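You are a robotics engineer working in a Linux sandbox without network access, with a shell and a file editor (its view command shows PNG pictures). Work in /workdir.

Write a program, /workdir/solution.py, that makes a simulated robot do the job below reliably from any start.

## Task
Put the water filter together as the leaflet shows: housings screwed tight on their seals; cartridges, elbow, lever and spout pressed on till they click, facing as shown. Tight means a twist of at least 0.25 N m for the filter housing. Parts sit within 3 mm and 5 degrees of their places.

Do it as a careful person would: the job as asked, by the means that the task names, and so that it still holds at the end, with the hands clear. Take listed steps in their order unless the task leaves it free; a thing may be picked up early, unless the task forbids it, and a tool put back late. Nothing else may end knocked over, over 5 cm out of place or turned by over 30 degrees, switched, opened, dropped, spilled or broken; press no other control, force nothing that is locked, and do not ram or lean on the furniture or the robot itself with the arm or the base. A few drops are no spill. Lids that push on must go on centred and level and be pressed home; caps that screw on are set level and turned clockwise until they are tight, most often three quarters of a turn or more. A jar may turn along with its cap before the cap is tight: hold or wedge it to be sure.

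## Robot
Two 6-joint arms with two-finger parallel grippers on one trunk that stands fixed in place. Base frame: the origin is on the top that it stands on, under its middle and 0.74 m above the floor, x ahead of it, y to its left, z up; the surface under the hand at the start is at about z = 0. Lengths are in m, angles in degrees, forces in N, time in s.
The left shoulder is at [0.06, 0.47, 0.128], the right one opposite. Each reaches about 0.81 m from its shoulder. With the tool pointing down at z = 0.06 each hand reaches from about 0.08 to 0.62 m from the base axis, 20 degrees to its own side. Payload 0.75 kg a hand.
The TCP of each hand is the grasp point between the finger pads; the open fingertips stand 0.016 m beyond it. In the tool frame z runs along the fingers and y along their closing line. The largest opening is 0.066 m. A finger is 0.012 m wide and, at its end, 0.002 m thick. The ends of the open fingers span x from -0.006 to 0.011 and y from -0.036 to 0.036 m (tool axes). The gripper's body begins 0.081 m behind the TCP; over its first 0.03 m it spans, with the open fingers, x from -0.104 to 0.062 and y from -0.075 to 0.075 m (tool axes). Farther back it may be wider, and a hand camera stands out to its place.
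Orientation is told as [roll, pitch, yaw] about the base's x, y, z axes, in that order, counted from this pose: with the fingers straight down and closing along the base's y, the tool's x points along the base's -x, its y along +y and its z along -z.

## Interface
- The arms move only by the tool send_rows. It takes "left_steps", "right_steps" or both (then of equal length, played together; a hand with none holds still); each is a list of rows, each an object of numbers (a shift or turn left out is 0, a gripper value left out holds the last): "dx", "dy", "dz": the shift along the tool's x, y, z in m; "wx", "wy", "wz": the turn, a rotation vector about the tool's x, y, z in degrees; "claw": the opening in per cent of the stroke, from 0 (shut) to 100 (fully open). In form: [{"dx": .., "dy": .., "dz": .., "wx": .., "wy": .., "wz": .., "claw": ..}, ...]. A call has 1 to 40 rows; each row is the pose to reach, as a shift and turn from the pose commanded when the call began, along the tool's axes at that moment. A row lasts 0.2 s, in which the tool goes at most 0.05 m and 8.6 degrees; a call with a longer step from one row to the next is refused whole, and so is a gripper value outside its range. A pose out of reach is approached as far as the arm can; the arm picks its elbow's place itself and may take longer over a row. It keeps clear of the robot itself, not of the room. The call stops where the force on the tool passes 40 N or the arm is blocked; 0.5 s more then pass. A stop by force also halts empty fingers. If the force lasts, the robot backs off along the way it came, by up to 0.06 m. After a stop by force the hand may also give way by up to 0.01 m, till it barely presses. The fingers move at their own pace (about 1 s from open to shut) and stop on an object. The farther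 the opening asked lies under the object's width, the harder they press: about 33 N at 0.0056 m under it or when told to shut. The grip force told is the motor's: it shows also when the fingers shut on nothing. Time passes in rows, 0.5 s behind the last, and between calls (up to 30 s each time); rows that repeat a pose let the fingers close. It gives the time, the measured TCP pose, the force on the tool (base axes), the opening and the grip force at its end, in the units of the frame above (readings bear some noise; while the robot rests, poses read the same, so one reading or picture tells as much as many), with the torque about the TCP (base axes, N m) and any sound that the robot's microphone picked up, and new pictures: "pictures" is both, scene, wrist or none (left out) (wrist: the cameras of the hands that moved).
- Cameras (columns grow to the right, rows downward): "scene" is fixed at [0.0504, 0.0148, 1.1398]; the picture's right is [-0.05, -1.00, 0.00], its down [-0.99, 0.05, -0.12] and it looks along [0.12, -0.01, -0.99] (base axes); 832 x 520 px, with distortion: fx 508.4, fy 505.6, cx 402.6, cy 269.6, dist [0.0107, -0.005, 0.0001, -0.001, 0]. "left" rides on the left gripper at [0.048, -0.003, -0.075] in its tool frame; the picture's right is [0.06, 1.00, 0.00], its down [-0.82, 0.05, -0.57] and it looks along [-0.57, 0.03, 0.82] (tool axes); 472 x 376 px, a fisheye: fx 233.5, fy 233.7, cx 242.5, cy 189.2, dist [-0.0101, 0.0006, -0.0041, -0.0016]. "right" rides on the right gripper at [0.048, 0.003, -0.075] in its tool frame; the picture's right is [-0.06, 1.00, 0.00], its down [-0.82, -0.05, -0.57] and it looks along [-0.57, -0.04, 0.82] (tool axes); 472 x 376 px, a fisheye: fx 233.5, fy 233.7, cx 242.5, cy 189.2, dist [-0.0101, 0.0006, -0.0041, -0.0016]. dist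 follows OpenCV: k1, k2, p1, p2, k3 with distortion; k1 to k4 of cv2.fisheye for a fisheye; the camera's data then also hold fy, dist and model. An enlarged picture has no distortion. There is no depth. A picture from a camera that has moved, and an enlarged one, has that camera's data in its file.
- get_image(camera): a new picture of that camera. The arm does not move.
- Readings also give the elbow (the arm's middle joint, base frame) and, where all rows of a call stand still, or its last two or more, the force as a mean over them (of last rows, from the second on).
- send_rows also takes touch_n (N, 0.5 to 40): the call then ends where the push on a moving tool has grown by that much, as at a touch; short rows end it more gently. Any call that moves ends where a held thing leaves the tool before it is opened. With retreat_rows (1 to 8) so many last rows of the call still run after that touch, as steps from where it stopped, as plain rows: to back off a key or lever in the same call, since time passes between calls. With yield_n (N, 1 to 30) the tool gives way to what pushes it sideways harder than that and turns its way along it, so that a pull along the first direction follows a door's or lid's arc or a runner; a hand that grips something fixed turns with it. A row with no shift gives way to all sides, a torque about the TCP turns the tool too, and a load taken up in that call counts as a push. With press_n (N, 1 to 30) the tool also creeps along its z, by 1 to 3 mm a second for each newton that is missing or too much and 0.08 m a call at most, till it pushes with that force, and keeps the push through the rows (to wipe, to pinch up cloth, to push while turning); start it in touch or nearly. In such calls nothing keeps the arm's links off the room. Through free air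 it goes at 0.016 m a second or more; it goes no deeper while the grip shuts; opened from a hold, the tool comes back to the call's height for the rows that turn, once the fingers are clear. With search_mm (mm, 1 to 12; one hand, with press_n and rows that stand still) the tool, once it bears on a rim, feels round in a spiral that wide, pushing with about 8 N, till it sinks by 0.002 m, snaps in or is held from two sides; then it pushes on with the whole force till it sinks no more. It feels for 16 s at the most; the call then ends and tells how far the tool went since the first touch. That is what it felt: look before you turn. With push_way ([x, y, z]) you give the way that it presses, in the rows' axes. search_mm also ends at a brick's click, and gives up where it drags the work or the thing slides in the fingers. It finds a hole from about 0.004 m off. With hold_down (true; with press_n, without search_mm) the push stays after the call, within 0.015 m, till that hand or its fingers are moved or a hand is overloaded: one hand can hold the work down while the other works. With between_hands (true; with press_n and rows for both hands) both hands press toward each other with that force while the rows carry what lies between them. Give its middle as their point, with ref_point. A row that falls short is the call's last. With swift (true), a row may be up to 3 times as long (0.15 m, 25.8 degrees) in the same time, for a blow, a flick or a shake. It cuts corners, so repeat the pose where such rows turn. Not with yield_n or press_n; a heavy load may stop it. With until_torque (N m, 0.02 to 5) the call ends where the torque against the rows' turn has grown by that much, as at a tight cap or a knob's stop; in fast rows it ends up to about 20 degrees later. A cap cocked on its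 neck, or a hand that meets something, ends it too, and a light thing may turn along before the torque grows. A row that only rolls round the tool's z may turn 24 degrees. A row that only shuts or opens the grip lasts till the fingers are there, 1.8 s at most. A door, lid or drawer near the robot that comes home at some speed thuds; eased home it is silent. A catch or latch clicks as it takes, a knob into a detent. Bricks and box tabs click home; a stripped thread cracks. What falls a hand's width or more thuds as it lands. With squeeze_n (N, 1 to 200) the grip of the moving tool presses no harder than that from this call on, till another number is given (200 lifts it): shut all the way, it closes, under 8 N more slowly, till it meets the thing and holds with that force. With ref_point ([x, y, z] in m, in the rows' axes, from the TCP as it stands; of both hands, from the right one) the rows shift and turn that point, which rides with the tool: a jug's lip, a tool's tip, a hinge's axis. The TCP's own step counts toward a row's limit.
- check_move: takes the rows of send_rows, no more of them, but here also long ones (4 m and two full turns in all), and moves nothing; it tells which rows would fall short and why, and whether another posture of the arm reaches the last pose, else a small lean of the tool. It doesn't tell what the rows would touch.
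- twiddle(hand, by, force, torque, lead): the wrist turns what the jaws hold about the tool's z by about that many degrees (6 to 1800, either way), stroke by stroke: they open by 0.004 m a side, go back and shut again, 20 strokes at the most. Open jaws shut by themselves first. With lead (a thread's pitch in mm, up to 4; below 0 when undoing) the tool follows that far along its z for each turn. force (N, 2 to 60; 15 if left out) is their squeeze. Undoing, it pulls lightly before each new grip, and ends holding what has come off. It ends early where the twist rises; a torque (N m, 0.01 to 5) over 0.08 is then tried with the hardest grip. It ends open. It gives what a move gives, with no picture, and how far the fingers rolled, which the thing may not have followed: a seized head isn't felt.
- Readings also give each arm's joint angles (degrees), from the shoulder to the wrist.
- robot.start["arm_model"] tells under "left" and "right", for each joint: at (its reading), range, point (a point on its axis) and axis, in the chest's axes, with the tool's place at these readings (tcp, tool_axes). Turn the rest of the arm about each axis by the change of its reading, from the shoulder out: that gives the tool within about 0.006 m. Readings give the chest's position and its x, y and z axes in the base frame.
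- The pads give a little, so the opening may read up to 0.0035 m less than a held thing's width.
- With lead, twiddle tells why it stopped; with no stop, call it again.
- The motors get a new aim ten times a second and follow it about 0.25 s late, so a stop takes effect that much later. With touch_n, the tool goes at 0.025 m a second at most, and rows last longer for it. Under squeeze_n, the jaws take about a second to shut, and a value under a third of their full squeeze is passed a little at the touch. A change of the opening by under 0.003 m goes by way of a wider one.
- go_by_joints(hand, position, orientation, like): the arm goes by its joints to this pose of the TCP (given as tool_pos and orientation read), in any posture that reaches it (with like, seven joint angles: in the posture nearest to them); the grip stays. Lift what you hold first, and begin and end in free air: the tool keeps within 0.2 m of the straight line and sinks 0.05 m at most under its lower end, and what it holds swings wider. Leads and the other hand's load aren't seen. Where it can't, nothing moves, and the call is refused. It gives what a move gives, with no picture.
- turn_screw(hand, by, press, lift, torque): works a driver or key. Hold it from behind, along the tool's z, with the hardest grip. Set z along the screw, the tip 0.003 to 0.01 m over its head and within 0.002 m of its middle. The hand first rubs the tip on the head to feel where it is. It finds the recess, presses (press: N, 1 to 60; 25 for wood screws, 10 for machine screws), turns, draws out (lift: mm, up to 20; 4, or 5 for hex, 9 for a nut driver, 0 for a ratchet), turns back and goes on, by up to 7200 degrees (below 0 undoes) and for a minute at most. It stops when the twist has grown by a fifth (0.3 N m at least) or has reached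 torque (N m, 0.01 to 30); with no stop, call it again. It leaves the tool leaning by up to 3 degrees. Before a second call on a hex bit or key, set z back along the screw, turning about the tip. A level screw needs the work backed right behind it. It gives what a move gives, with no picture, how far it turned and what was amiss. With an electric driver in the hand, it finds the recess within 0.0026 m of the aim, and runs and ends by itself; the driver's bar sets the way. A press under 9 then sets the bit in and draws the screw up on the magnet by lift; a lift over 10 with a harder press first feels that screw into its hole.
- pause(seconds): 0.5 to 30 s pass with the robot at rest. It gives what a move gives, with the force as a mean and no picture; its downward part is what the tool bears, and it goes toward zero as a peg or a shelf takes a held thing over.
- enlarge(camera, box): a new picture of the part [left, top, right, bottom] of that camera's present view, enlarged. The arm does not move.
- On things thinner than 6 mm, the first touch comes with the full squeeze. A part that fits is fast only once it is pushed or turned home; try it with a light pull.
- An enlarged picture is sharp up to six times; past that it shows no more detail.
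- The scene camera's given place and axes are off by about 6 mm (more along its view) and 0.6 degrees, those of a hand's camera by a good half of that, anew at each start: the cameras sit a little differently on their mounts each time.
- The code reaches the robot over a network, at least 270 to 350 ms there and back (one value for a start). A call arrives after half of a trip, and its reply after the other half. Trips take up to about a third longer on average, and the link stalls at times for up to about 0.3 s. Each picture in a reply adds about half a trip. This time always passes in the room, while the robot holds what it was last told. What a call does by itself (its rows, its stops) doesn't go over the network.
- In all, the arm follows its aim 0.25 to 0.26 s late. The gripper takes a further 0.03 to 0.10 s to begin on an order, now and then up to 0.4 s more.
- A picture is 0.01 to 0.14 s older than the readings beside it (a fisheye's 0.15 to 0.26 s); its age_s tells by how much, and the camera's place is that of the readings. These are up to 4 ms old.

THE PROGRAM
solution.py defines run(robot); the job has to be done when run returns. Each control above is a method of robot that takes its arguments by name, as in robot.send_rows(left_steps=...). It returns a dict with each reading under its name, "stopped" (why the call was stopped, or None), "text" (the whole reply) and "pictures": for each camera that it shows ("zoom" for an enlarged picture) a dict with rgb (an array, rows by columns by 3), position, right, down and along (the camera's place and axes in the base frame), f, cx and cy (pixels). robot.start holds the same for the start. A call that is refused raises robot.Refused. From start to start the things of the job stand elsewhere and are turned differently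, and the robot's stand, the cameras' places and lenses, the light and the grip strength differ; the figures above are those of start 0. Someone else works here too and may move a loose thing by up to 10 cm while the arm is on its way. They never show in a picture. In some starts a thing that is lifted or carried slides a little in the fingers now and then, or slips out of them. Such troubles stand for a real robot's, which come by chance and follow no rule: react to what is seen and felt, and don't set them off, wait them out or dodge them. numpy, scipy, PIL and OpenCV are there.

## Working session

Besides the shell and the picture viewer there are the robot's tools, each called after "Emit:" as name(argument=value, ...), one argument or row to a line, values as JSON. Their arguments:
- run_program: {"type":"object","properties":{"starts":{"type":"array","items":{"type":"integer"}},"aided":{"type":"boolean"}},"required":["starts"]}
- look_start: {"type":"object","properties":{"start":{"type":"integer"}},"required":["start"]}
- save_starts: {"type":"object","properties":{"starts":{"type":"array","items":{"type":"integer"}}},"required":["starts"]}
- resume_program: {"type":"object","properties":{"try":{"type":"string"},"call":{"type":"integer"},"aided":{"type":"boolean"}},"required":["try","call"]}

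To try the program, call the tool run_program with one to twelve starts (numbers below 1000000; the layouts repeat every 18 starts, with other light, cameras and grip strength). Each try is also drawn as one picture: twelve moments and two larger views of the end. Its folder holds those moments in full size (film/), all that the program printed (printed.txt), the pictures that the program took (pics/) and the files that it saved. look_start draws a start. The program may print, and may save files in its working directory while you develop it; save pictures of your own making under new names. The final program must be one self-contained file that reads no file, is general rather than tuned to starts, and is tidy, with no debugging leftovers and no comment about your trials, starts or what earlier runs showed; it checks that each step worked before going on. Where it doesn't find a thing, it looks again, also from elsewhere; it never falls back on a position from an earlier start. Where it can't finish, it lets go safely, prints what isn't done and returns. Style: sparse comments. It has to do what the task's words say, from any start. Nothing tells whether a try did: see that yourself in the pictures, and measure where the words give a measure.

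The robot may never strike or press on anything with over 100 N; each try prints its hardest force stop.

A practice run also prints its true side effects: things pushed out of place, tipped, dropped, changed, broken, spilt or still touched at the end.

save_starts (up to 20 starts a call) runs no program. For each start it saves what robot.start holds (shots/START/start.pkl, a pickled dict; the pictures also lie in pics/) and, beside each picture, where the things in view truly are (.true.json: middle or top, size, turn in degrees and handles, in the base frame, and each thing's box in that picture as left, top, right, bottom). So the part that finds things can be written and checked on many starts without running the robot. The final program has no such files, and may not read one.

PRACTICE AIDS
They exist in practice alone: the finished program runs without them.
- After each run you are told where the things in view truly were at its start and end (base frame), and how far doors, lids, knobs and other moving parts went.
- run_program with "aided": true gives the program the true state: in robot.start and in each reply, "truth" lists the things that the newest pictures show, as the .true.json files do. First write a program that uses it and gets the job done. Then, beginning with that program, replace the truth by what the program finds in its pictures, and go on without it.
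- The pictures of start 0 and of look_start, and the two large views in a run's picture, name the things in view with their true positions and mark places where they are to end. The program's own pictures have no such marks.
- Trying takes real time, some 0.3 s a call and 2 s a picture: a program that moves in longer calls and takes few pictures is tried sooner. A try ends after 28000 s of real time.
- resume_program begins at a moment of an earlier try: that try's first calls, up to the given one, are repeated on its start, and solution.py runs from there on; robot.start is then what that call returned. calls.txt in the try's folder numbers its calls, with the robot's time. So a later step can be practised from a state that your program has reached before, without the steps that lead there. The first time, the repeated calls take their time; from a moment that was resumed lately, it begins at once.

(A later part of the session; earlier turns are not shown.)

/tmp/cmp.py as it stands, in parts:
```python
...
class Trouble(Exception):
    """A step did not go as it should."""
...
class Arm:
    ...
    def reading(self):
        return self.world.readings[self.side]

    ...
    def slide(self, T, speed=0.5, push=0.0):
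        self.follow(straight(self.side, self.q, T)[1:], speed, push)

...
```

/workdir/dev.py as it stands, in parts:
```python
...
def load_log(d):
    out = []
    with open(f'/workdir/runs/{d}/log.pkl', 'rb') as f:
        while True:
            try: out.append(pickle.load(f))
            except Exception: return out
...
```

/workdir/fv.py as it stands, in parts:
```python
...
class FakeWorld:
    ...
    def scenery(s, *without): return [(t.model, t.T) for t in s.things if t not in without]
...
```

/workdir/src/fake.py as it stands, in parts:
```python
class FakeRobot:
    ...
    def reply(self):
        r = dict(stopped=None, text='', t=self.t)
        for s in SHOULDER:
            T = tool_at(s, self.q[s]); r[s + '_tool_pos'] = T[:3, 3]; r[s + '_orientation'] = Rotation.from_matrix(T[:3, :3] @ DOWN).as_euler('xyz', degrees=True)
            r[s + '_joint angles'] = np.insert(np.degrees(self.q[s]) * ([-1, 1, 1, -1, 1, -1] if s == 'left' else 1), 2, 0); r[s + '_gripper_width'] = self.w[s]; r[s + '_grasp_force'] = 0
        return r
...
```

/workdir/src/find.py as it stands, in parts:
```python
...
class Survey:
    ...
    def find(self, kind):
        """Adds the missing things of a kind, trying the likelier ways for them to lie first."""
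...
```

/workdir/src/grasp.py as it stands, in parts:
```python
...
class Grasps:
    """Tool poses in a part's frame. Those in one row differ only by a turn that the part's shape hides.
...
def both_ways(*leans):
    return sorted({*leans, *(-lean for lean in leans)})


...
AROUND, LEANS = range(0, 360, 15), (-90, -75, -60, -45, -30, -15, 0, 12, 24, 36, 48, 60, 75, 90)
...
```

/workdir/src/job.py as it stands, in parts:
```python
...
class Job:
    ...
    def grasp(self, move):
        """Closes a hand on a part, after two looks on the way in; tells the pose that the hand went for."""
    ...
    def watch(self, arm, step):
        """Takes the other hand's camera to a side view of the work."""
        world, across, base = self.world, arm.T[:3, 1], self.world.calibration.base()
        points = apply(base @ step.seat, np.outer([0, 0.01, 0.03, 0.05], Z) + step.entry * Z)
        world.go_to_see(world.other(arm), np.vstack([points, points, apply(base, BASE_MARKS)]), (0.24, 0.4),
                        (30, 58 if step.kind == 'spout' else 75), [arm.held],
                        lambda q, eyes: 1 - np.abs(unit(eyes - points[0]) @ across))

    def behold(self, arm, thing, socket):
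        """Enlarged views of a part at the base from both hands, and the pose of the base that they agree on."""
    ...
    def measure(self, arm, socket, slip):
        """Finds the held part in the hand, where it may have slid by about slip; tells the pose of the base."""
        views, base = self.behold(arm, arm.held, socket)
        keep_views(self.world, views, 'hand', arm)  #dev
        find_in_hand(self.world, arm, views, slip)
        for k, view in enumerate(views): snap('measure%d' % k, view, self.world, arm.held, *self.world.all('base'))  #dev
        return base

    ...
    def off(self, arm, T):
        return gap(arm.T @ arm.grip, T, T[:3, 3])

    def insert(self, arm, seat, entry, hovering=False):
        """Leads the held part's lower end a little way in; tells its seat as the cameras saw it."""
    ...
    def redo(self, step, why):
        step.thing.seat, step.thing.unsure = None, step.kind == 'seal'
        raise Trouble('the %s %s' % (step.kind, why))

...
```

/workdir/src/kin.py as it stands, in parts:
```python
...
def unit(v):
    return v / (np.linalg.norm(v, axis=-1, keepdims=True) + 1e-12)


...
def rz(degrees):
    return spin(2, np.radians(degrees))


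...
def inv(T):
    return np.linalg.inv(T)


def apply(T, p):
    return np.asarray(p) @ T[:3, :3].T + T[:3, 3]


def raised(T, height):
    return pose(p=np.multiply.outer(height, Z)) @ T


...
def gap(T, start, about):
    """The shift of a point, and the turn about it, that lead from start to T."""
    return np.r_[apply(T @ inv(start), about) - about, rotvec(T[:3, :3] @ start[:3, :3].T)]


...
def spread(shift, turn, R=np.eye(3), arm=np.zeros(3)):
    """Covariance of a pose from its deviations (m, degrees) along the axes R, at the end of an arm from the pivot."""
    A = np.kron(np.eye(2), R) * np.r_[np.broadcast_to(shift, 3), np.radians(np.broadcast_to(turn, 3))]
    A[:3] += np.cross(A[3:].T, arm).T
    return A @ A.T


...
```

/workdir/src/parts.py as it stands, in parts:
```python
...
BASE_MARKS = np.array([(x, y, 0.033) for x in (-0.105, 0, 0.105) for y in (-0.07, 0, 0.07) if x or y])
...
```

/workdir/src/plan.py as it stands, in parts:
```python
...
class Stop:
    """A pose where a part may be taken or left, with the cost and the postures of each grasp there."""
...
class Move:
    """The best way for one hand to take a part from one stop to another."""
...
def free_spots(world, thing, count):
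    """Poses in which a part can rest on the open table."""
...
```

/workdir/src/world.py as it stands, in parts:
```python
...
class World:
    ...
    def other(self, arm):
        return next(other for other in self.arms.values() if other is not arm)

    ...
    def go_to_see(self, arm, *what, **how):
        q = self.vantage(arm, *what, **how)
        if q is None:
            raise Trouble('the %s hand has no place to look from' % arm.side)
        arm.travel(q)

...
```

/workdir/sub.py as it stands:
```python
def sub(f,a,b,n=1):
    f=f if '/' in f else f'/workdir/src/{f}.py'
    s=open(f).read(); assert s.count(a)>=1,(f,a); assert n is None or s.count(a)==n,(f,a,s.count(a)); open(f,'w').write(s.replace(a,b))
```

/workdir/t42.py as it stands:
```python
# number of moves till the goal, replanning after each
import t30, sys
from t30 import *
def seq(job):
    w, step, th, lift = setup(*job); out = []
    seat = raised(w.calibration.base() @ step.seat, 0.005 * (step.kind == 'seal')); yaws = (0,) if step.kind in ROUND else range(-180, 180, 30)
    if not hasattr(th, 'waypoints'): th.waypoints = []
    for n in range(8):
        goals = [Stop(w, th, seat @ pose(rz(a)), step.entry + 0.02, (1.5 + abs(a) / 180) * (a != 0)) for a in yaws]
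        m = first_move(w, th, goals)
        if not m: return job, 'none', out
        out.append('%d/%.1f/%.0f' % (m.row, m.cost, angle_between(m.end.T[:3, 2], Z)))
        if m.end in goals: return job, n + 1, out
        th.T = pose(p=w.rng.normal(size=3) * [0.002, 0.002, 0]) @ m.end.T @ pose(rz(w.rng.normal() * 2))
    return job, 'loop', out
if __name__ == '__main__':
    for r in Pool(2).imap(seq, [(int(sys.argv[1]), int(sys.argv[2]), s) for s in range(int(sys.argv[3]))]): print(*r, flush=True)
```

```bash
cd /workdir; cat > tmp/ed.py <<'E'
from sub import sub
# a second side view
sub('job', '''    def watch(self, arm, step):
        """Takes the other hand's camera to a side view of the work."""
        world, across, base = self.world, arm.T[:3, 1], self.world.calibration.base()
        points = apply(base @ step.seat, np.outer([0, 0.01, 0.03, 0.05], Z) + step.entry * Z)
        world.go_to_see(world.other(arm), np.vstack([points, points, apply(base, BASE_MARKS)]), (0.24, 0.4),
                        (30, 58 if step.kind == 'spout' else 75), [arm.held],
                        lambda q, eyes: 1 - np.abs(unit(eyes - points[0]) @ across))
''', '''    def watch(self, arm, step, before=None):
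        """Takes the other hand's camera to a side view of the work: across the fingers, or across a view taken before."""
        world, base = self.world, self.world.calibration.base()
        points = apply(base @ step.seat, np.outer([0, 0.01, 0.03, 0.05], Z) + step.entry * Z)

        def dislike(q, eyes):
            sight = unit(eyes - points[0])
            return 3 * (sight @ unit(before.T[:3, 3] - points[0])) ** 2 if before else 1 - np.abs(sight @ arm.T[:3, 1])

        world.go_to_see(world.other(arm), np.vstack([points, points, apply(base, BASE_MARKS)]), (0.24, 0.4),
                        (30, 58 if step.kind == 'spout' else 75), [arm.held], dislike)
''')
sub('job', '''    def measure(self, arm, socket, slip):
        """Finds the held part in the hand, where it may have slid by about slip; tells the pose of the base."""
        views, base = self.behold(arm, arm.held, socket)
''', '''    def measure(self, arm, step, socket, slip, thorough):
        """Finds the held part in the hand, where it may have slid by about slip; tells the pose of the base."""
        views, base = self.behold(arm, arm.held, socket)
        if thorough:
            self.watch(arm, step, views[0])
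            earlier, before = views[:-1], base
            views, base = self.behold(arm, arm.held, socket)
            for view in earlier:
                view.T = base @ inv(before) @ view.T
            views = earlier + views
''')
sub('job', '''    def insert(self, arm, seat, entry, hovering=False):''', '''    def insert(self, arm, step, seat, entry, hovering=False):''')
sub('job', '''        for offset in [0 * X, 0 * X, *(rz(np.arange(0, 720, 144)) @ X * 0.0018)]:
            for _ in range(3):
                goal = self.measure(arm, socket, 0.002 if hovering else 0.0035) @ seat
''', '''        for missed, offset in enumerate([0 * X, 0 * X, 0 * X, *(rz(np.arange(0, 360, 90)) @ X * 0.0018)]):
            for _ in range(3):
                thorough = hovering and (missed or thing.kind == 'spout')
                goal = self.measure(arm, step, socket, 0.002 if hovering else 0.0035, thorough) @ seat
''')
sub('job', "if self.off(arm, goal)[2] < entry - 0.0035:", "if self.off(arm, goal)[2] < entry - (0.0045 if thing.kind == 'spout' else 0.0035):")
sub('job', "goal = self.insert(arm, seat, step.entry)", "goal = self.insert(arm, step, seat, step.entry)")
sub('job', "goal = self.insert(arm, seat, 0.0145, True)", "goal = self.insert(arm, step, seat, 0.0145, True)")
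sub('job', "if off[2] < -0.006:", "if off[2] < -0.0035:")
# strokes are checked unless they are small
sub('job', '''        for _ in range(8):
            world.scenery()
            yaw''', '''        for _ in range(6):
            world.scenery()
            yaw''')
sub('job', '''            if last:
                facing''', '''            if last and abs(angle) < 12:
                facing''')
sub('job', "raise Trouble('the %s cannot be turned round' % step.kind)", "self.redo(step, 'cannot be turned round')")
# keep the planned way
sub('plan', '''    total = best.cost
    for bearable in (4, 8, np.inf, np.inf):
        if total < bearable:
            break
        stops += [Stop(world, thing, T, penalty=2 + 2 * (T[2, 2] < thing.T[2, 2] - 0.5), wary=False, rough=bearable > 4)
                  for T in free_spots(world, thing, 30)]
''', '''    total, planned, thing.way = best.cost, thing.way, []
    for bearable in (4, 8, np.inf, np.inf):
        if total < bearable:
            break
        stops += [Stop(world, thing, T, penalty=2 + 2 * (T[2, 2] < thing.T[2, 2] - 0.5), wary=False, rough=bearable > 4)
                  for T in free_spots(world, thing, 30) + planned * (bearable == 4)]
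''')
sub('plan', '''            while before[n]:
                n = before[n]
            best = Move(thing, stops[0], stops[n])
''', '''            way = [n]
            while before[way[-1]]:
                way.append(before[way[-1]])
            best, thing.way = Move(thing, stops[0], stops[way[-1]]), [stops[k].T for k in way[1:-1]]
''')
sub('world', "self.doubt, self.unsure = spread(0.003, 3), False", "self.doubt, self.unsure, self.way = spread(0.003, 3), False, []")
# spout grasps
sub('grasp', "Grasps('spout', ((0, 0, 112), 6, 10, AROUND, (0, 12, 24, 36), 0), ((0, 0, 112), 6, 10, AROUND, (-30, -15), 2),",
 "Grasps('spout', ((0, 0, 112), 6, 10, (255, 270, 285), (0, 12, 24, 36), 0), ((0, 0, 112), 6, 10, (75, 90, 105), (0, 12, 24, 36), 0.8),\n           ((0, 0, 112), 6, 10, both_ways(*range(15, 166, 15)), (0, 12, 24, 36), 1.4), ((0, 0, 112), 6, 10, AROUND, (-30, -15), 2.4),")
# no trimming into the table
sub('calib', "self.side, self.width = side, reply[side + '_gripper_width']", "self.side, self.width, self.bearing = side, reply[side + '_gripper_width'], reply[side + '_wrist_force'][2]")
sub('arm', '''        for left in range(tries, -1, -1):
            miss''', '''        for left in range(tries, -1, -1):
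            if self.reading.bearing > BEARING:
                T, self.loaded = raised(T, max(0, gap(self.T, T, about)[2]) + 0.0005), True
                self.slide(T, 0.3)
            miss''')
sub('arm', "STIFFNESS = np.array([165, 230, 300, 59, 130, 17])", "STIFFNESS = np.array([165, 230, 300, 59, 130, 17])\nBEARING = 14  # N upward, more than the joints' friction feigns")
sub('arm', '''"""Corrects the last millimetres with the joints that follow best; tells what is left."""''', '''"""Corrects the last millimetres with the joints that follow best, but not into something below."""''')
sub('arm', "                return np.linalg.norm(miss)\n", "                return\n")
E
python - <<'E'
exec(open('/workdir/tmp/ed.py').read())
E
grep -n 'trim(' src/*.py; cat fv.py | head -60; cat > t45.py <<'E'
import dev, glob, numpy as np
from dev import *
F=[]
for d in sorted(glob.glob('runs/02[235]_start*')):
    L=load_log(d[5:])
    for i,r in enumerate(L[:-1]):
        if r['call']!='send_rows' or L[i+1]['call']!='get_image': continue
        side='left' if 'left_steps' in r['args'] else 'right'
        F.append(r[side+'_wrist_force'][2])
print(len(F),np.percentile(F,[1,50,90,99,99.5,99.9,100]))
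E
python t45.py
```

```text
src/arm.py:203:    def trim(self, T, about=None, within=0.0009, tries=4):
src/job.py:55:            arm.trim(backed(T, distance), within=0.0012)
src/job.py:170:        arm.trim(T @ inv(arm.grip), T[:3, 3])
src/job.py:318:            arm.trim(raised(start, turned * PITCH / 360), within=0.0012)
# offline helpers for the survey views
from dev import *
def note(*a):
    if VERBOSE: print(*a)
VERBOSE = True; EXTRA = {}
def snap(*a): pass
def keep_views(*a): pass
def load_views(path):
    raw, things, truth, *more = pickle.load(open(path, 'rb')); EXTRA.clear(); EXTRA.update(*more)
    views = []
    for rgb, gain, side, T, f, fy, centre, fisheye, k, bl in raw:
        v = View.__new__(View)
        v.rgb, v.side, v.T, v.f, v.fy, v.centre, v.fisheye, v.k = rgb, side, T, f, fy, centre, fisheye, k
        g = gain if len(bl) == 6 and not any(r[7] for r in raw) else balance(rgb, gain) if fisheye else g
        v.image = rgb.astype(np.float32) * np.float32(g)
        ms = [hand_model(0.066)], [hand_model(0.066), FOREARM, UPPER_ARM]
        ms = ms[1] * 2 if len(bl) == 6 else ms[0] + ms[1] if side == 'left' else ms[1] + ms[0]
        v.blockers = list(zip(ms, bl)); views.append(v)
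    return views, things, truth
class FakeWorld:
    def __init__(s, things):
        s.things = []; s.refuted = []; s.walls = (0.56, 0.58); s.arms = {}
        for kind, T, seat in things:
            t = Thing(kind, T); t.seat = seat; s.things.append(t)
    def all(s, kind): return [t for t in s.things if t.kind == kind]
    def scenery(s, *without): return [(t.model, t.T) for t in s.things if t not in without]
def truth_of(thing):
    ts = [t for t in TRUTH if KIND[t['name']] == thing.kind]
    if not ts: return 'not seen'
    t = min(ts, key=lambda t: np.linalg.norm(thing.middle - t['centre']))
    return 'est-true %s yaw %.1f/%.0f tilt %.1f/%d' % (mm(thing.middle - t['centre']), heading(thing.T[:, 0]), t['yaw'], angle_between(thing.T[:3, 2], Z), t['tilt'])
class Stub:
    class Refused(Exception): pass
def log_views(run, upto=10**6):
    log = load_log(run); r = Stub(); r.start = log[0]; w = World(r); out = []; truth = {}
    for n, d in enumerate(log[:upto + 1]):
        for side in SHOULDER:
            if side + '_tool_pos' in d: w.readings[side] = Reading(side, d)
        if n and d['pics']:
            (c, p), = d['pics'].items(); p = load_pic(run, p); side = d['args']['camera']
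            if c != 'zoom': w.gains[side] = balance(p['rgb'], w.gains.get(side))
            out.append(w.view(p, side))
        if d['pics']:
            for t in d.get('truth') or []: truth[t['name'], tuple(t['centre'])] = t
    return w, out, list(truth.values())
class FakeReading:
    def __init__(s, side, q, width, T): s.side, s.q, s.width, s.T = side, q, width, T
_START = pickle.load(open('/workdir/shots/0/start.pkl', 'rb'))
def load_state(path):
    """A World (without robot), its views and the truth from a file of keep_views."""
    views, things, truth = load_views(path); e = dict(EXTRA)
    r = Stub(); r.start = _START; w = World(r)
    w.calibration.x, w.calibration.P, w.walls, w.spot = e['x'], e['P'], e['walls'], e['spot']
    for (kind, T, seat), u in zip(things, e['unsure']):
        t = Thing(kind, T); t.seat, t.unsure = seat, u; w.things.append(t)
    for side, v in e['readings'].items():
        w.readings[side] = FakeReading(side, *v)
        if e['held'][side]:
            a = w.arms[side]; i, a.grip, a.row = e['held'][side]; a.held = w.things[i]
    for v in views:
3767 [-11.4     -1.       5.5      7.5      7.917    9.0702  10.5   ]
```

```bash
cd /workdir; python - <<'E'
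from sub import sub
sub('plan', " + planned * (bearable == 4)]", " + planned]")
E
OMP_NUM_THREADS=1 python t42.py 3 3 14; OMP_NUM_THREADS=1 python t44.py | sort -k2,2n | cut -c1-100 | head -40
```

```text
(3, 3, 0) 3 ['158/6.1/180', '132/5.0/90', '116/3.5/0']
(3, 3, 1) 4 ['80/6.0/180', '81/5.1/180', '135/5.2/90', '123/6.8/0']
(3, 3, 2) 3 ['85/6.8/90', '127/3.9/90', '123/2.6/0']
(3, 3, 3) none []
(3, 3, 4) none []
(3, 3, 5) 2 ['132/6.9/90', '116/4.0/0']
(3, 3, 6) 3 ['80/5.5/180', '86/5.6/90', '120/7.4/0']
(3, 3, 7) 5 ['179/6.3/180', '135/4.9/90', '127/4.6/90', '119/4.5/0', '22/0.2/0']
(3, 3, 8) 3 ['81/5.6/180', '135/5.4/90', '97/3.1/0']
(3, 3, 9) 3 ['137/4.8/180', '132/5.2/90', '116/2.8/0']
(3, 3, 10) 2 ['135/6.1/90', '119/4.8/0']
(3, 3, 11) 3 ['178/6.5/180', '132/5.0/90', '116/3.5/0']
(3, 3, 12) 4 ['135/15.8/90', '93/3.8/90', '119/5.4/0', '35/0.2/0']
(3, 3, 13) 3 ['176/6.4/180', '132/5.5/90', '120/5.3/0']
022_start48 -97 ['toward 1.0/14', 'away 0.4/0', 'skew 2.0/27', 'side 2.8/194']
025_start84 -97 ['toward 1.0/14', 'away 0.5/0', 'skew 2.0/27', 'side 2.8/194']
025_start85 -96 ['toward 1.8/20', 'away 3.1/131', 'skew 2.2/69', 'side 3.0/194']
023_start67 -95 ['toward 1.8/20', 'away 3.1/131', 'skew 2.2/69', 'side 3.1/194']
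022_start40 -92 ['toward 1.0/12', 'away 0.2/0', 'skew 2.0/27', 'side 3.2/194']
023_start57 -92 ['toward 1.0/12', 'away 1.0/0', 'skew 2.1/27', 'side 3.2/194']
022_start41 -90 ['toward 1.6/20', 'away inf/-', 'skew 2.4/69', 'side 2.9/194']
022_start42 -86 ['toward 1.1/12', 'away 0.8/0', 'skew 2.1/27', 'side 2.5/195']
023_start68 -75 ['toward 1.2/12', 'away 0.6/0', 'skew 2.3/27', 'side 2.8/195']
025_start86 -75 ['toward 1.3/12', 'away 0.6/0', 'skew 2.4/27', 'side 2.7/195']
022_start53 -63 ['toward 0.9/14', 'away 0.7/0', 'skew 2.0/27', 'side 2.5/195']
023_start17 -63 ['toward 0.9/14', 'away 0.7/0', 'skew 2.0/27', 'side 2.5/195']
023_start71 -63 ['toward 0.9/14', 'away 0.7/0', 'skew 2.0/27', 'side 2.5/195']
025_start89 -63 ['toward 0.9/14', 'away 0.7/0', 'skew 2.0/27', 'side 2.5/195']
022_start37 -48 ['toward inf/-', 'away inf/-', 'skew inf/-', 'side inf/-']
023_start55 -48 ['toward 1.4/19', 'away 2.8/129', 'skew inf/-', 'side 2.4/194']
025_start91 -48 ['toward 1.4/19', 'away 2.8/129', 'skew inf/-', 'side 2.2/194']
022_start38 2 ['toward 1.4/15', 'away 3.1/130', 'skew inf/-', 'side 3.0/382']
022_start46 7 ['toward 1.8/22', 'away 3.2/130', 'skew inf/-', 'side 2.7/186']
022_start44 38 ['toward 1.9/18', 'away 3.2/129', 'skew 4.2/122', 'side 3.5/214']
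023_start70 38 ['toward 1.0/14', 'away 3.0/153', 'skew 2.8/144', 'side 3.1/382']
025_start88 38 ['toward 1.0/14', 'away 3.0/153', 'skew 2.7/144', 'side 3.1/382']
023_start54 94 ['toward 4.1/143', 'away inf/-', 'skew 3.4/144', 'side 3.1/382']
025_start90 94 ['toward 4.1/143', 'away inf/-', 'skew 3.5/144', 'side 3.1/382']
022_start45 110 ['toward 3.0/143', 'away 1.8/4', 'skew 3.5/144', 'side 2.9/382']
023_start63 110 ['toward 3.0/143', 'away 1.9/4', 'skew 3.6/144', 'side 2.9/382']
023_start9 110 ['toward 3.0/143', 'away 1.8/4', 'skew 3.6/144', 'side 2.9/382']
022_start43 114 ['toward 2.0/13', 'away 0.6/0', 'skew 2.2/27', 'side 2.9/382']
022_start47 175 ['toward inf/-', 'away inf/-', 'skew inf/-', 'side inf/-']
023_start65 175 ['toward inf/-', 'away inf/-', 'skew inf/-', 'side inf/-']
023_start69 179 ['toward 4.4/118', 'away inf/-', 'skew 3.6/115', 'side inf/-']
025_start87 179 ['toward 4.7/118', 'away inf/-', 'skew 3.7/115', 'side inf/-']
```

```bash
cd /workdir; sed -i 's/        for _ in range(5):\n            arm = next/XX/' src/job.py; python - <<'E'
from sub import sub
sub('job', "        for _ in range(5):\n            arm = next", "        for _ in range(6):\n            arm = next")
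E
cat > final.sh <<'E'
#!/bin/bash
# the final build: no dev lines
cd /workdir/src; cat kin.py cam.py solid.py parts.py fit.py calib.py arm.py grasp.py world.py plan.py find.py job.py | grep -v '#dev$' > ${1:-/workdir/solution.py}
python -m py_compile ${1:-/workdir/solution.py} && wc ${1:-/workdir/solution.py}
E
chmod +x final.sh; ./final.sh /workdir/tmp/final.py; awk 'length>120{n++} END{print n}' tmp/final.py; awk 'length>120{print FILENAME":"FNR": "length}' tmp/final.py | tr '\n' ' ' | sed 's/tmp\/final.py://g'; python -m pyflakes tmp/final.py 2>&1 | head; cat src/kin.py src/cam.py; cat src/exp.py
```

```text
  2049  13217 103943 /workdir/tmp/final.py
43
358: 124 368: 126 383: 133 449: 132 470: 129 671: 125 787: 123 797: 124 811: 124 854: 123 871: 124 872: 121 875: 128 880: 121 881: 127 886: 137 887: 133 898: 132 947: 123 970: 126 1040: 124 1141: 140 1185: 127 1200: 134 1245: 122 1265: 127 1293: 125 1344: 126 1352: 123 1398: 131 1401: 122 1429: 125 1461: 121 1547: 133 1558: 137 1563: 128 1581: 130 1722: 130 1724: 121 1742: 122 1793: 124 1968: 124 2026: 141 
python3.13: No module named pyflakes
"""Puts the water filter together: seals, elbow, lever, cartridges, housings and spout."""
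import re
from functools import lru_cache

import cv2
import numpy as np
from scipy.linalg import block_diag
from scipy.optimize import linprog
from scipy.sparse.csgraph import dijkstra
from scipy.spatial import ConvexHull
from scipy.spatial.transform import Rotation

X, Y, Z = np.eye(3)


# ---- Geometry

def unit(v):
    return v / (np.linalg.norm(v, axis=-1, keepdims=True) + 1e-12)


def ramp(x, lo, hi):
    return np.clip((x - lo) / (hi - lo), 0, 1)


def rot(v):
    return Rotation.from_rotvec(v).as_matrix()


def rotvec(R):
    return Rotation.from_matrix(R).as_rotvec()


def spin(axis, angle):
    i, j = (axis + 1) % 3, (axis + 2) % 3
    R = np.zeros(np.shape(angle) + (3, 3))
    R[..., axis, axis] = 1
    R[..., i, i] = R[..., j, j] = np.cos(angle)
    R[..., j, i], R[..., i, j] = np.sin(angle), -np.sin(angle)
    return R


def rx(degrees):
    return spin(0, np.radians(degrees))


def ry(degrees):
    return spin(1, np.radians(degrees))


def rz(degrees):
    return spin(2, np.radians(degrees))


def pose(R=np.eye(3), p=(0, 0, 0)):
    T = np.zeros(np.broadcast_shapes(np.shape(R)[:-2], np.shape(p)[:-1]) + (4, 4))
    T[..., :3, :3], T[..., :3, 3], T[..., 3, 3] = R, p, 1
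    return T


def inv(T):
    return np.linalg.inv(T)


def apply(T, p):
    return np.asarray(p) @ T[:3, :3].T + T[:3, 3]


def raised(T, height):
    return pose(p=np.multiply.outer(height, Z)) @ T


def backed(T, distance):
    return T @ pose(p=np.multiply.outer(distance, -Z))


def nudged(T, x, about):
    R = rot(x[3:])
    return pose(R @ T[:3, :3], about + x[:3] + R @ (T[:3, 3] - about))


def gap(T, start, about):
    """The shift of a point, and the turn about it, that lead from start to T."""
    return np.r_[apply(T @ inv(start), about) - about, rotvec(T[:3, :3] @ start[:3, :3].T)]


def heading(v):
    return np.degrees(np.arctan2(v[1], v[0]))


def angle_between(a, b):
    return np.degrees(np.arccos(np.clip(np.sum(unit(a) * unit(b), -1), -1, 1)))


def spread(shift, turn, R=np.eye(3), arm=np.zeros(3)):
    """Covariance of a pose from its deviations (m, degrees) along the axes R, at the end of an arm from the pivot."""
    A = np.kron(np.eye(2), R) * np.r_[np.broadcast_to(shift, 3), np.radians(np.broadcast_to(turn, 3))]
    A[:3] += np.cross(A[3:].T, arm).T
    return A @ A.T


# ---- Arm kinematics

SHOULDER = {'left': np.array([0.06, 0.47, 0.128]), 'right': np.array([0.06, -0.47, 0.128])}
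LINKS = ((2, (0, 0, 0)), (1, (0.06, 0, 0.3)), (1, (0, 0, 0.3)), (2, (0, 0, 0)), (1, (0, 0, 0.2)), (2, (0, 0, 0)))
LIMITS = np.array([[-130, -95, 26, -162, -80, -166], [130, 63, 165, 162, 118, 166]])
DOWN = np.diag([-1.0, 1, -1])
STROKE = 0.066


def chain(side, q):
    """The frames of the six joints; the last one is the tool's."""
    R, p, frames = np.eye(3), SHOULDER[side], []
    for k, (axis, link) in enumerate(LINKS):
        R = R @ spin(axis, q[..., k])
        frames.append(pose(R, p))
        p = p + R @ link
    return frames


def tool_at(side, q):
    return chain(side, q)[-1]


def jacobian(side, q, about):
    frames = np.array(chain(side, q))
    axes = np.array([F[:3, axis] for F, (axis, _) in zip(frames, LINKS)])
    return np.c_[np.cross(axes, about - frames[:, :3, 3]), axes].T


def postures(side, T):
    """Joint angles for tool poses, with the wrist bent down and bent up; NaN out of reach."""
    w = T[..., :3, 3] - 0.2 * T[..., :3, 2] - SHOULDER[side]
    r, upper, kink = np.hypot(w[..., 0], w[..., 1]), np.hypot(0.06, 0.3), np.arctan2(0.06, 0.3)
    cos = (r * r + w[..., 2] ** 2 - upper ** 2 - 0.09) / (0.6 * upper)
    bend = np.arccos(np.where(np.abs(cos) < 1, cos, np.nan))
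    waist = np.arctan2(w[..., 1], w[..., 0])
    shoulder = np.arctan2(r, w[..., 2]) - np.arctan2(0.3 * np.sin(bend), upper + 0.3 * np.cos(bend)) - kink
    W = np.swapaxes(spin(2, waist) @ spin(1, shoulder + bend + kink), -1, -2) @ T[..., :3, :3]
    return np.stack([np.stack([waist, shoulder, bend + kink, np.arctan2(s * W[..., 1, 2], s * W[..., 0, 2]),
                               s * np.arccos(np.clip(W[..., 2, 2], -1, 1)),
                               np.arctan2(s * W[..., 2, 1], -s * W[..., 2, 0])], -1) for s in (1, -1)])


def posture_near(side, T, like):
    q = like + (postures(side, T) - like + np.pi) % (2 * np.pi) - np.pi
    far = np.abs(q - like).sum(-1)
    return np.where((far[1] < far[0])[..., None], q[1], q[0])


def strain(q):
    """A cost that grows toward the joints' limits and is infinite beyond them."""
    d = np.degrees(q)
    room = np.minimum(d - LIMITS[0], LIMITS[1] - d)
    room[..., 4] = np.minimum(room[..., 4], np.maximum(98 - d[..., 4], 120 - np.abs(d[..., 5])))
    return np.where(room.min(-1) > 0, np.sum(ramp(room, 22, 0) ** 2, -1), np.inf)


def straight(side, q, T, about=None):
    """Joint angles along the straight way from q to the tool pose T."""
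    start = tool_at(side, q)
    about = start[:3, 3] if about is None else about
    way, path = gap(T, start, about), [q]
    steps = int(max(np.linalg.norm(way[:3]) / 0.008, np.linalg.norm(way[3:]) / 0.06)) + 1
    for k in range(1, steps + 1):
        path.append(posture_near(side, nudged(start, way * k / steps, about), path[-1]))


# ---- Cameras

class View:
    """A picture in balanced colours, with the pose of its camera."""

    def __init__(self, picture, gain, reading, scale=1.0):
        self.rgb, self.side, self.reading = picture['rgb'], reading.side, reading
        if scale < 1:
            self.rgb = cv2.resize(self.rgb, None, fx=scale, fy=scale, interpolation=cv2.INTER_AREA)
        self.image = self.rgb.astype(np.float32) * np.float32(gain)
        self.f, self.fy = scale * picture['f'], scale * picture.get('fy', picture['f'])
        self.centre = scale * (np.array([picture['cx'], picture['cy']]) + 0.5) - 0.5
        self.fisheye, self.k = picture.get('model') == 'fisheye', picture.get('dist')
        U, _, V = np.linalg.svd(np.c_[picture['right'], picture['down'], picture['along']])
        self.T = self.told = pose(U @ V, picture['position'])
        self.blockers = []

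    def project(self, p):
        c, k = (np.asarray(p) - self.T[:3, 3]) @ self.T[:3, :3], self.k
        if self.fisheye:
            r = np.hypot(c[..., 0], c[..., 1]) + 1e-12
            a = np.minimum(np.arctan2(r, c[..., 2]), 1.45)
            s = a * (1 + a ** 2 * (k[0] + a ** 2 * (k[1] + a ** 2 * (k[2] + a ** 2 * k[3])))) / r
        else:
            s = 1 / np.maximum(c[..., 2], 1e-4)
        return c[..., :2] * s[..., None] * [self.f, self.fy] + self.centre

    def slopes(self, p):
        """How the pixels of points change with their x, y and z."""
        return np.stack([self.project(p + d) - self.project(p) for d in 1e-5 * np.eye(3)], -1) * 1e5

    def shows(self, uv, margin=3):
        h, w = self.rgb.shape[:2]
        inside = np.all((uv > margin) & (uv < np.array([w, h]) - 1 - margin), -1)
        return inside & (np.linalg.norm(uv - self.centre, axis=-1) < 1.02 * self.f) if self.fisheye else inside


def nearest_truth(thing):
    ts = [t for t in REC.known.values() if KIND[t['name']] == thing.kind]
    return min(ts, key=lambda t: np.linalg.norm(thing.middle - t['centre'])) if ts else None
def truth_of(thing):
    t = nearest_truth(thing)
    return 'not seen' if not t else 'est-true %s yaw %.1f/%.0f tilt %.1f/%d' % (mm(thing.middle - t['centre']), heading(thing.T[:, 0]), t['yaw'], angle_between(thing.T[:3, 2], Z), t['tilt'])
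def true_seat(thing):
    t = nearest_truth(thing); b = [t for t in REC.seen if KIND[t['name']] == 'base']
    if not t or not b: return 'not seen'
    return 'TRUE mid %s yaw %.0f tilt %d' % (mm(apply(inv(true_pose(b[0])), t['centre'])), (t['yaw'] - b[0]['yaw'] + 180) % 360 - 180, t['tilt'])
def force_of(arm): return 'F %s T %s' % (np.round(REC.forces[arm.side + '_wrist_force']).astype(int).tolist(), REC.forces[arm.side + '_wrist_torque'])
def note(*a): REC.say(*a)
def snap(tag, view, world, *things):
    cv2.imwrite('o%04d_%s.jpg' % (REC.n, tag), overlay(view, [(t.model, t.T) for t in things], others=[(t.model, t.T) for t in world.things if t not in things])[..., ::-1])

def keep_views(world, views, tag='views', what=None, **more):
    extra = dict(more, walls=world.walls, spot=world.spot, index=world.things.index(getattr(what, 'held', what)) if what else None, grip=getattr(what, 'grip', None), row=getattr(what, 'row', None), tool=getattr(what, 'T', None), seen=REC.seen, x=world.calibration.x, P=world.calibration.P, readings={s: (r.q, r.width, r.T) for s, r in world.readings.items()}, held={s: a.held and (world.things.index(a.held), a.grip, a.row) for s, a in world.arms.items()}, unsure=[t.unsure for t in world.things])
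    pickle.dump(([(v.rgb, world.gains[v.side], v.side, v.T, v.f, v.fy, v.centre, v.fisheye, v.k, [T for m, T in v.blockers]) for v in views], [(t.kind, t.T, t.seat) for t in world.things], list(REC.known.values()), extra), open('%s%04d.pkl' % (tag, REC.n), 'wb'))
def dev_drop(arm, step): pass
def dev_steps(steps): return steps
main = run
def run(robot):
    global REC
    REC = R = Recorder(robot)
    try:
        main(R)
    except Exception:
        import traceback; R.say(traceback.format_exc()); print(traceback.format_exc()[-500:])
    R.say('END cpu', time.process_time())
```

```bash
cd /workdir; grep -l Traceback runs/02*/dev.txt; grep -h -A12 Traceback runs/02*/dev.txt | grep -E 'Error' | sort | uniq -c; cd src; for f in kin cam solid parts fit calib arm grasp world plan find job; do awk -v f=$f 'length>120 && !/#dev$/{print f":"FNR": "$0}' $f.py; done
```

```text
runs/023_start67/dev.txt
runs/024_start72/dev.txt
runs/024_start74/dev.txt
runs/024_start76/dev.txt
runs/024_start78/dev.txt
runs/024_start80/dev.txt
runs/024_start82/dev.txt
      1 AttributeError: 'NoneType' object has no attribute 'seat'
parts:53:     'lever': Model(turned([(11, 0), (11, 21), (9.5, 23)], 'glossy'), block([-3.7, -40, 8.6], [3.7, -5, 22], 'glossy', 1.2)),
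parts:63:     'leaflet': Model(Solid([(x, y, z + d) for x in (-210, 210) for y, z in ((-97.5, 0), (54, 262)) for d in (0, 2)], 'white'),
parts:78: FALLEN = {kind: resting(kind, rx(90)) for kind in TUBES} | {'lever': resting('lever', rx(180)), 'seal': [], 'elbow': [], 'spout': []}
fit:58:     depth, colour, first = (x.reshape(2, -1) for x in cast([(model, T), *others], eye, unit(np.vstack([p - side, p + side]) - eye)))
fit:79:     line = sum(cv2.remap(view.image, at + d, None, cv2.INTER_LINEAR, borderMode=cv2.BORDER_REPLICATE) for d in (side, -side)) / 2
arm:57:         tucked = mixed[::3] * [1, 0, 0, 1, 1, 1] + rng.uniform([0, -0.7, 1, 0, 0, 0], [0, 0, 1.6, 0, 0, 0], mixed[::3].shape)
arm:173:         effort = np.max([np.linalg.norm(D[:, :3, 3], axis=1) / 0.035, np.linalg.norm(rotvec(D[:, :3, :3]), axis=1) / 0.125,
arm:183:             rows = [dict(zip(('dx', 'dy', 'dz', 'wx', 'wy', 'wz'), np.r_[D[:3, 3], np.degrees(rotvec(D[:3, :3]))].tolist()))
arm:197:             path.append(posture_near(self.side, nudged(start, np.r_[0, 0, a * sink, 0, 0, np.radians(a)], pivot), path[-1]))
grasp:17:                 G = pose(R @ ry(-lean) @ DOWN, R @ point if kind in ROUND else point) @ pose(p=(-0.0025, 0, -depth / 1000))
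grasp:34:     Grasps('seal', ((0, 0, 1.75), 11.5, 59, AROUND, (-32, -20, 0, 12, 24, 36), 0), ((0, 0, 1.75), 14.6, 59, AROUND, [0], 1),
grasp:35:            ((0, 0, 1.75), 15.6, 59, AROUND, [12], 1.5), ((0, 27.6, 1.75), 15.6, 4, AROUND, both_ways(0, 12, 24), ROUGH)),
grasp:38:            ((-16, 0, 32), 12.5, 15, (0, 180), EITHER_SIDE, 2, rx(90)), ((0, 0, 21), 14, 42, (0, 180), EITHER_SIDE, 2.5, rx(90)),
grasp:43:            ((0, 0, 11.5), 13, 22, (90, 270), EITHER_SIDE, ROUGH), ((0, -28, 15), 13, 7.4, (90, 270), EITHER_SIDE, ROUGH),
grasp:44:            ((0, 0, 11.5), 12, 23, (0, 180), ACROSS, ROUGH, rx(90)), ((0, -26, 15), 14, 13.4, (0, 180), ACROSS, ROUGH, rx(90))),
grasp:49:     Grasps('spout', ((0, 0, 112), 6, 10, (255, 270, 285), (0, 12, 24, 36), 0), ((0, 0, 112), 6, 10, (75, 90, 105), (0, 12, 24, 36), 0.8),
grasp:50:            ((0, 0, 112), 6, 10, both_ways(*range(15, 166, 15)), (0, 12, 24, 36), 1.4), ((0, 0, 112), 6, 10, AROUND, (-30, -15), 2.4),
grasp:61:     q = postures(side, np.stack([at, raised(at, rise), raised(at, rise / 2), backed(at, STAND_OFF), backed(at, STAND_OFF / 2)], -3))
world:32:                 fit = max(fit, Fit([view], self.model, self.T, S, others, start), key=lambda f: f.score - f.surprise / 200)
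world:55:         self.room = Model(block([-600, -1200, -300], [1200, 1200, 0]), block([60, -1200, -300], [1200, 1200, 1000 * clutter]),
world:125:         """A posture from which a hand's camera sees most of the points, with room around the arm; None if there is none."""
plan:40:         T = pose(rz(world.rng.uniform(0, 360)), world.rng.uniform([0.1, -0.38, 0], [0.52, 0.38, 0])) @ rests[world.rng.integers(len(rests))]
plan:84:                 cost, q = (np.array([np.roll(x[side], round(-a / 15), 1) for a in turns]) for x in (stops[0].cost, stops[0].q))
find:5: WANTED = {'base': 1, 'leaflet': 1, 'tray': 2, 'housing': 2, 'carbon': 1, 'seal': 2, 'lever': 1, 'sediment': 1, 'spout': 1, 'elbow': 1}
find:50:     """Scores and poses of the best matches of a thing's outline, all over a region of the table or base and all round."""
find:70:     yaws = [0] if kind in ROUND and rest[2, 2] > 0.99 else np.arange(*YAWS.get(kind, (0, 360)), np.degrees(2 * slack / extent))
find:98:         seen = view.shows(view.project(p)) & (cast([*others, *view.blockers], eye, ray)[0] > np.linalg.norm(p - eye, axis=1))
find:149:         """Slides a part along the line of sight till it rests on the table, a tray or the base; tells if it is propped up."""
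find:157:             rise, *tip = linprog([1, 0, 0], -lift, p[:, 2] - ground, bounds=[(None, None), (-most, most), (-most, most)]).x
find:206:             things = self.rank(kind, [(0.8, T, T[:3, 3] + Z) for T in holders], 8) if kind == 'spout' else self.rank(kind, guesses)
find:209:                 things, guesses = sorted(things + self.rank(kind, more), key=lambda thing: -thing.quality), guesses + more
find:237:     world.walls = tuple(grid[..., k][wood.sum(1 - k, keepdims=True) * wood > 25].max(initial=world.walls[k]) for k in (0, 1))
find:269:         if angle_between(eye - p[0], outward * T[:3, 2]) < 72 and view.shows(view.project(p)).all() and not hidden.any():
find:362:         doubt = spread([0.0008, 0.0008, 0.003], [3, 3, 4] if thing.kind == 'seal' else [1, 1, 4], arm=T[:3, :3] @ thing.model.middle)
find:373:         self.need = 1 + sum(6 * (np.linalg.norm(self.grid[..., :2] - spot[:2], axis=2) < 0.16) for spot in spots) + 0 * self.grid[..., 0]
find:378:         left = np.all(p[:, :2] < np.subtract(world.walls, 0.02), 1) * (distances(p, solid, np.full(len(p), 0.01)) > 0.005) * 1.0
find:396:             self.views += photograph(self.world, np.vstack([points + 0.04 * way for way in (X, Y, -X, -Y)]), (0.4, 0.52), (0, 35))
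job:101:                 goals = [Stop(world, thing, seat @ pose(rz(a)), step.entry + 0.02, (1.5 + abs(a) / 180) * (a != 0)) for a in yaws]
job:103:                 moves += [(move.cost + 9 * (move.end not in goals), len(moves), move.end in goals, move)] if move else []
job:123:         """Takes the other hand's camera to a side view of the work: across the fingers, or across a view taken before."""
job:178:         socket = apply(world.calibration.base() @ seat, rz(np.arange(0, 360, 90)) @ [thing.model.half[0] + 0.003, 0, entry])
job:363:             if np.isfinite(strain(path)).all() and clearance(arm.side, path[-1], arm.balls(), world.obstacles(arm)) > 0.025:
job:424:                     moves = [Move(arm.held, here, Stop(world, arm.held, T, wary=False, rough=True)) for T in free_spots(world, arm.held, 60)]
```

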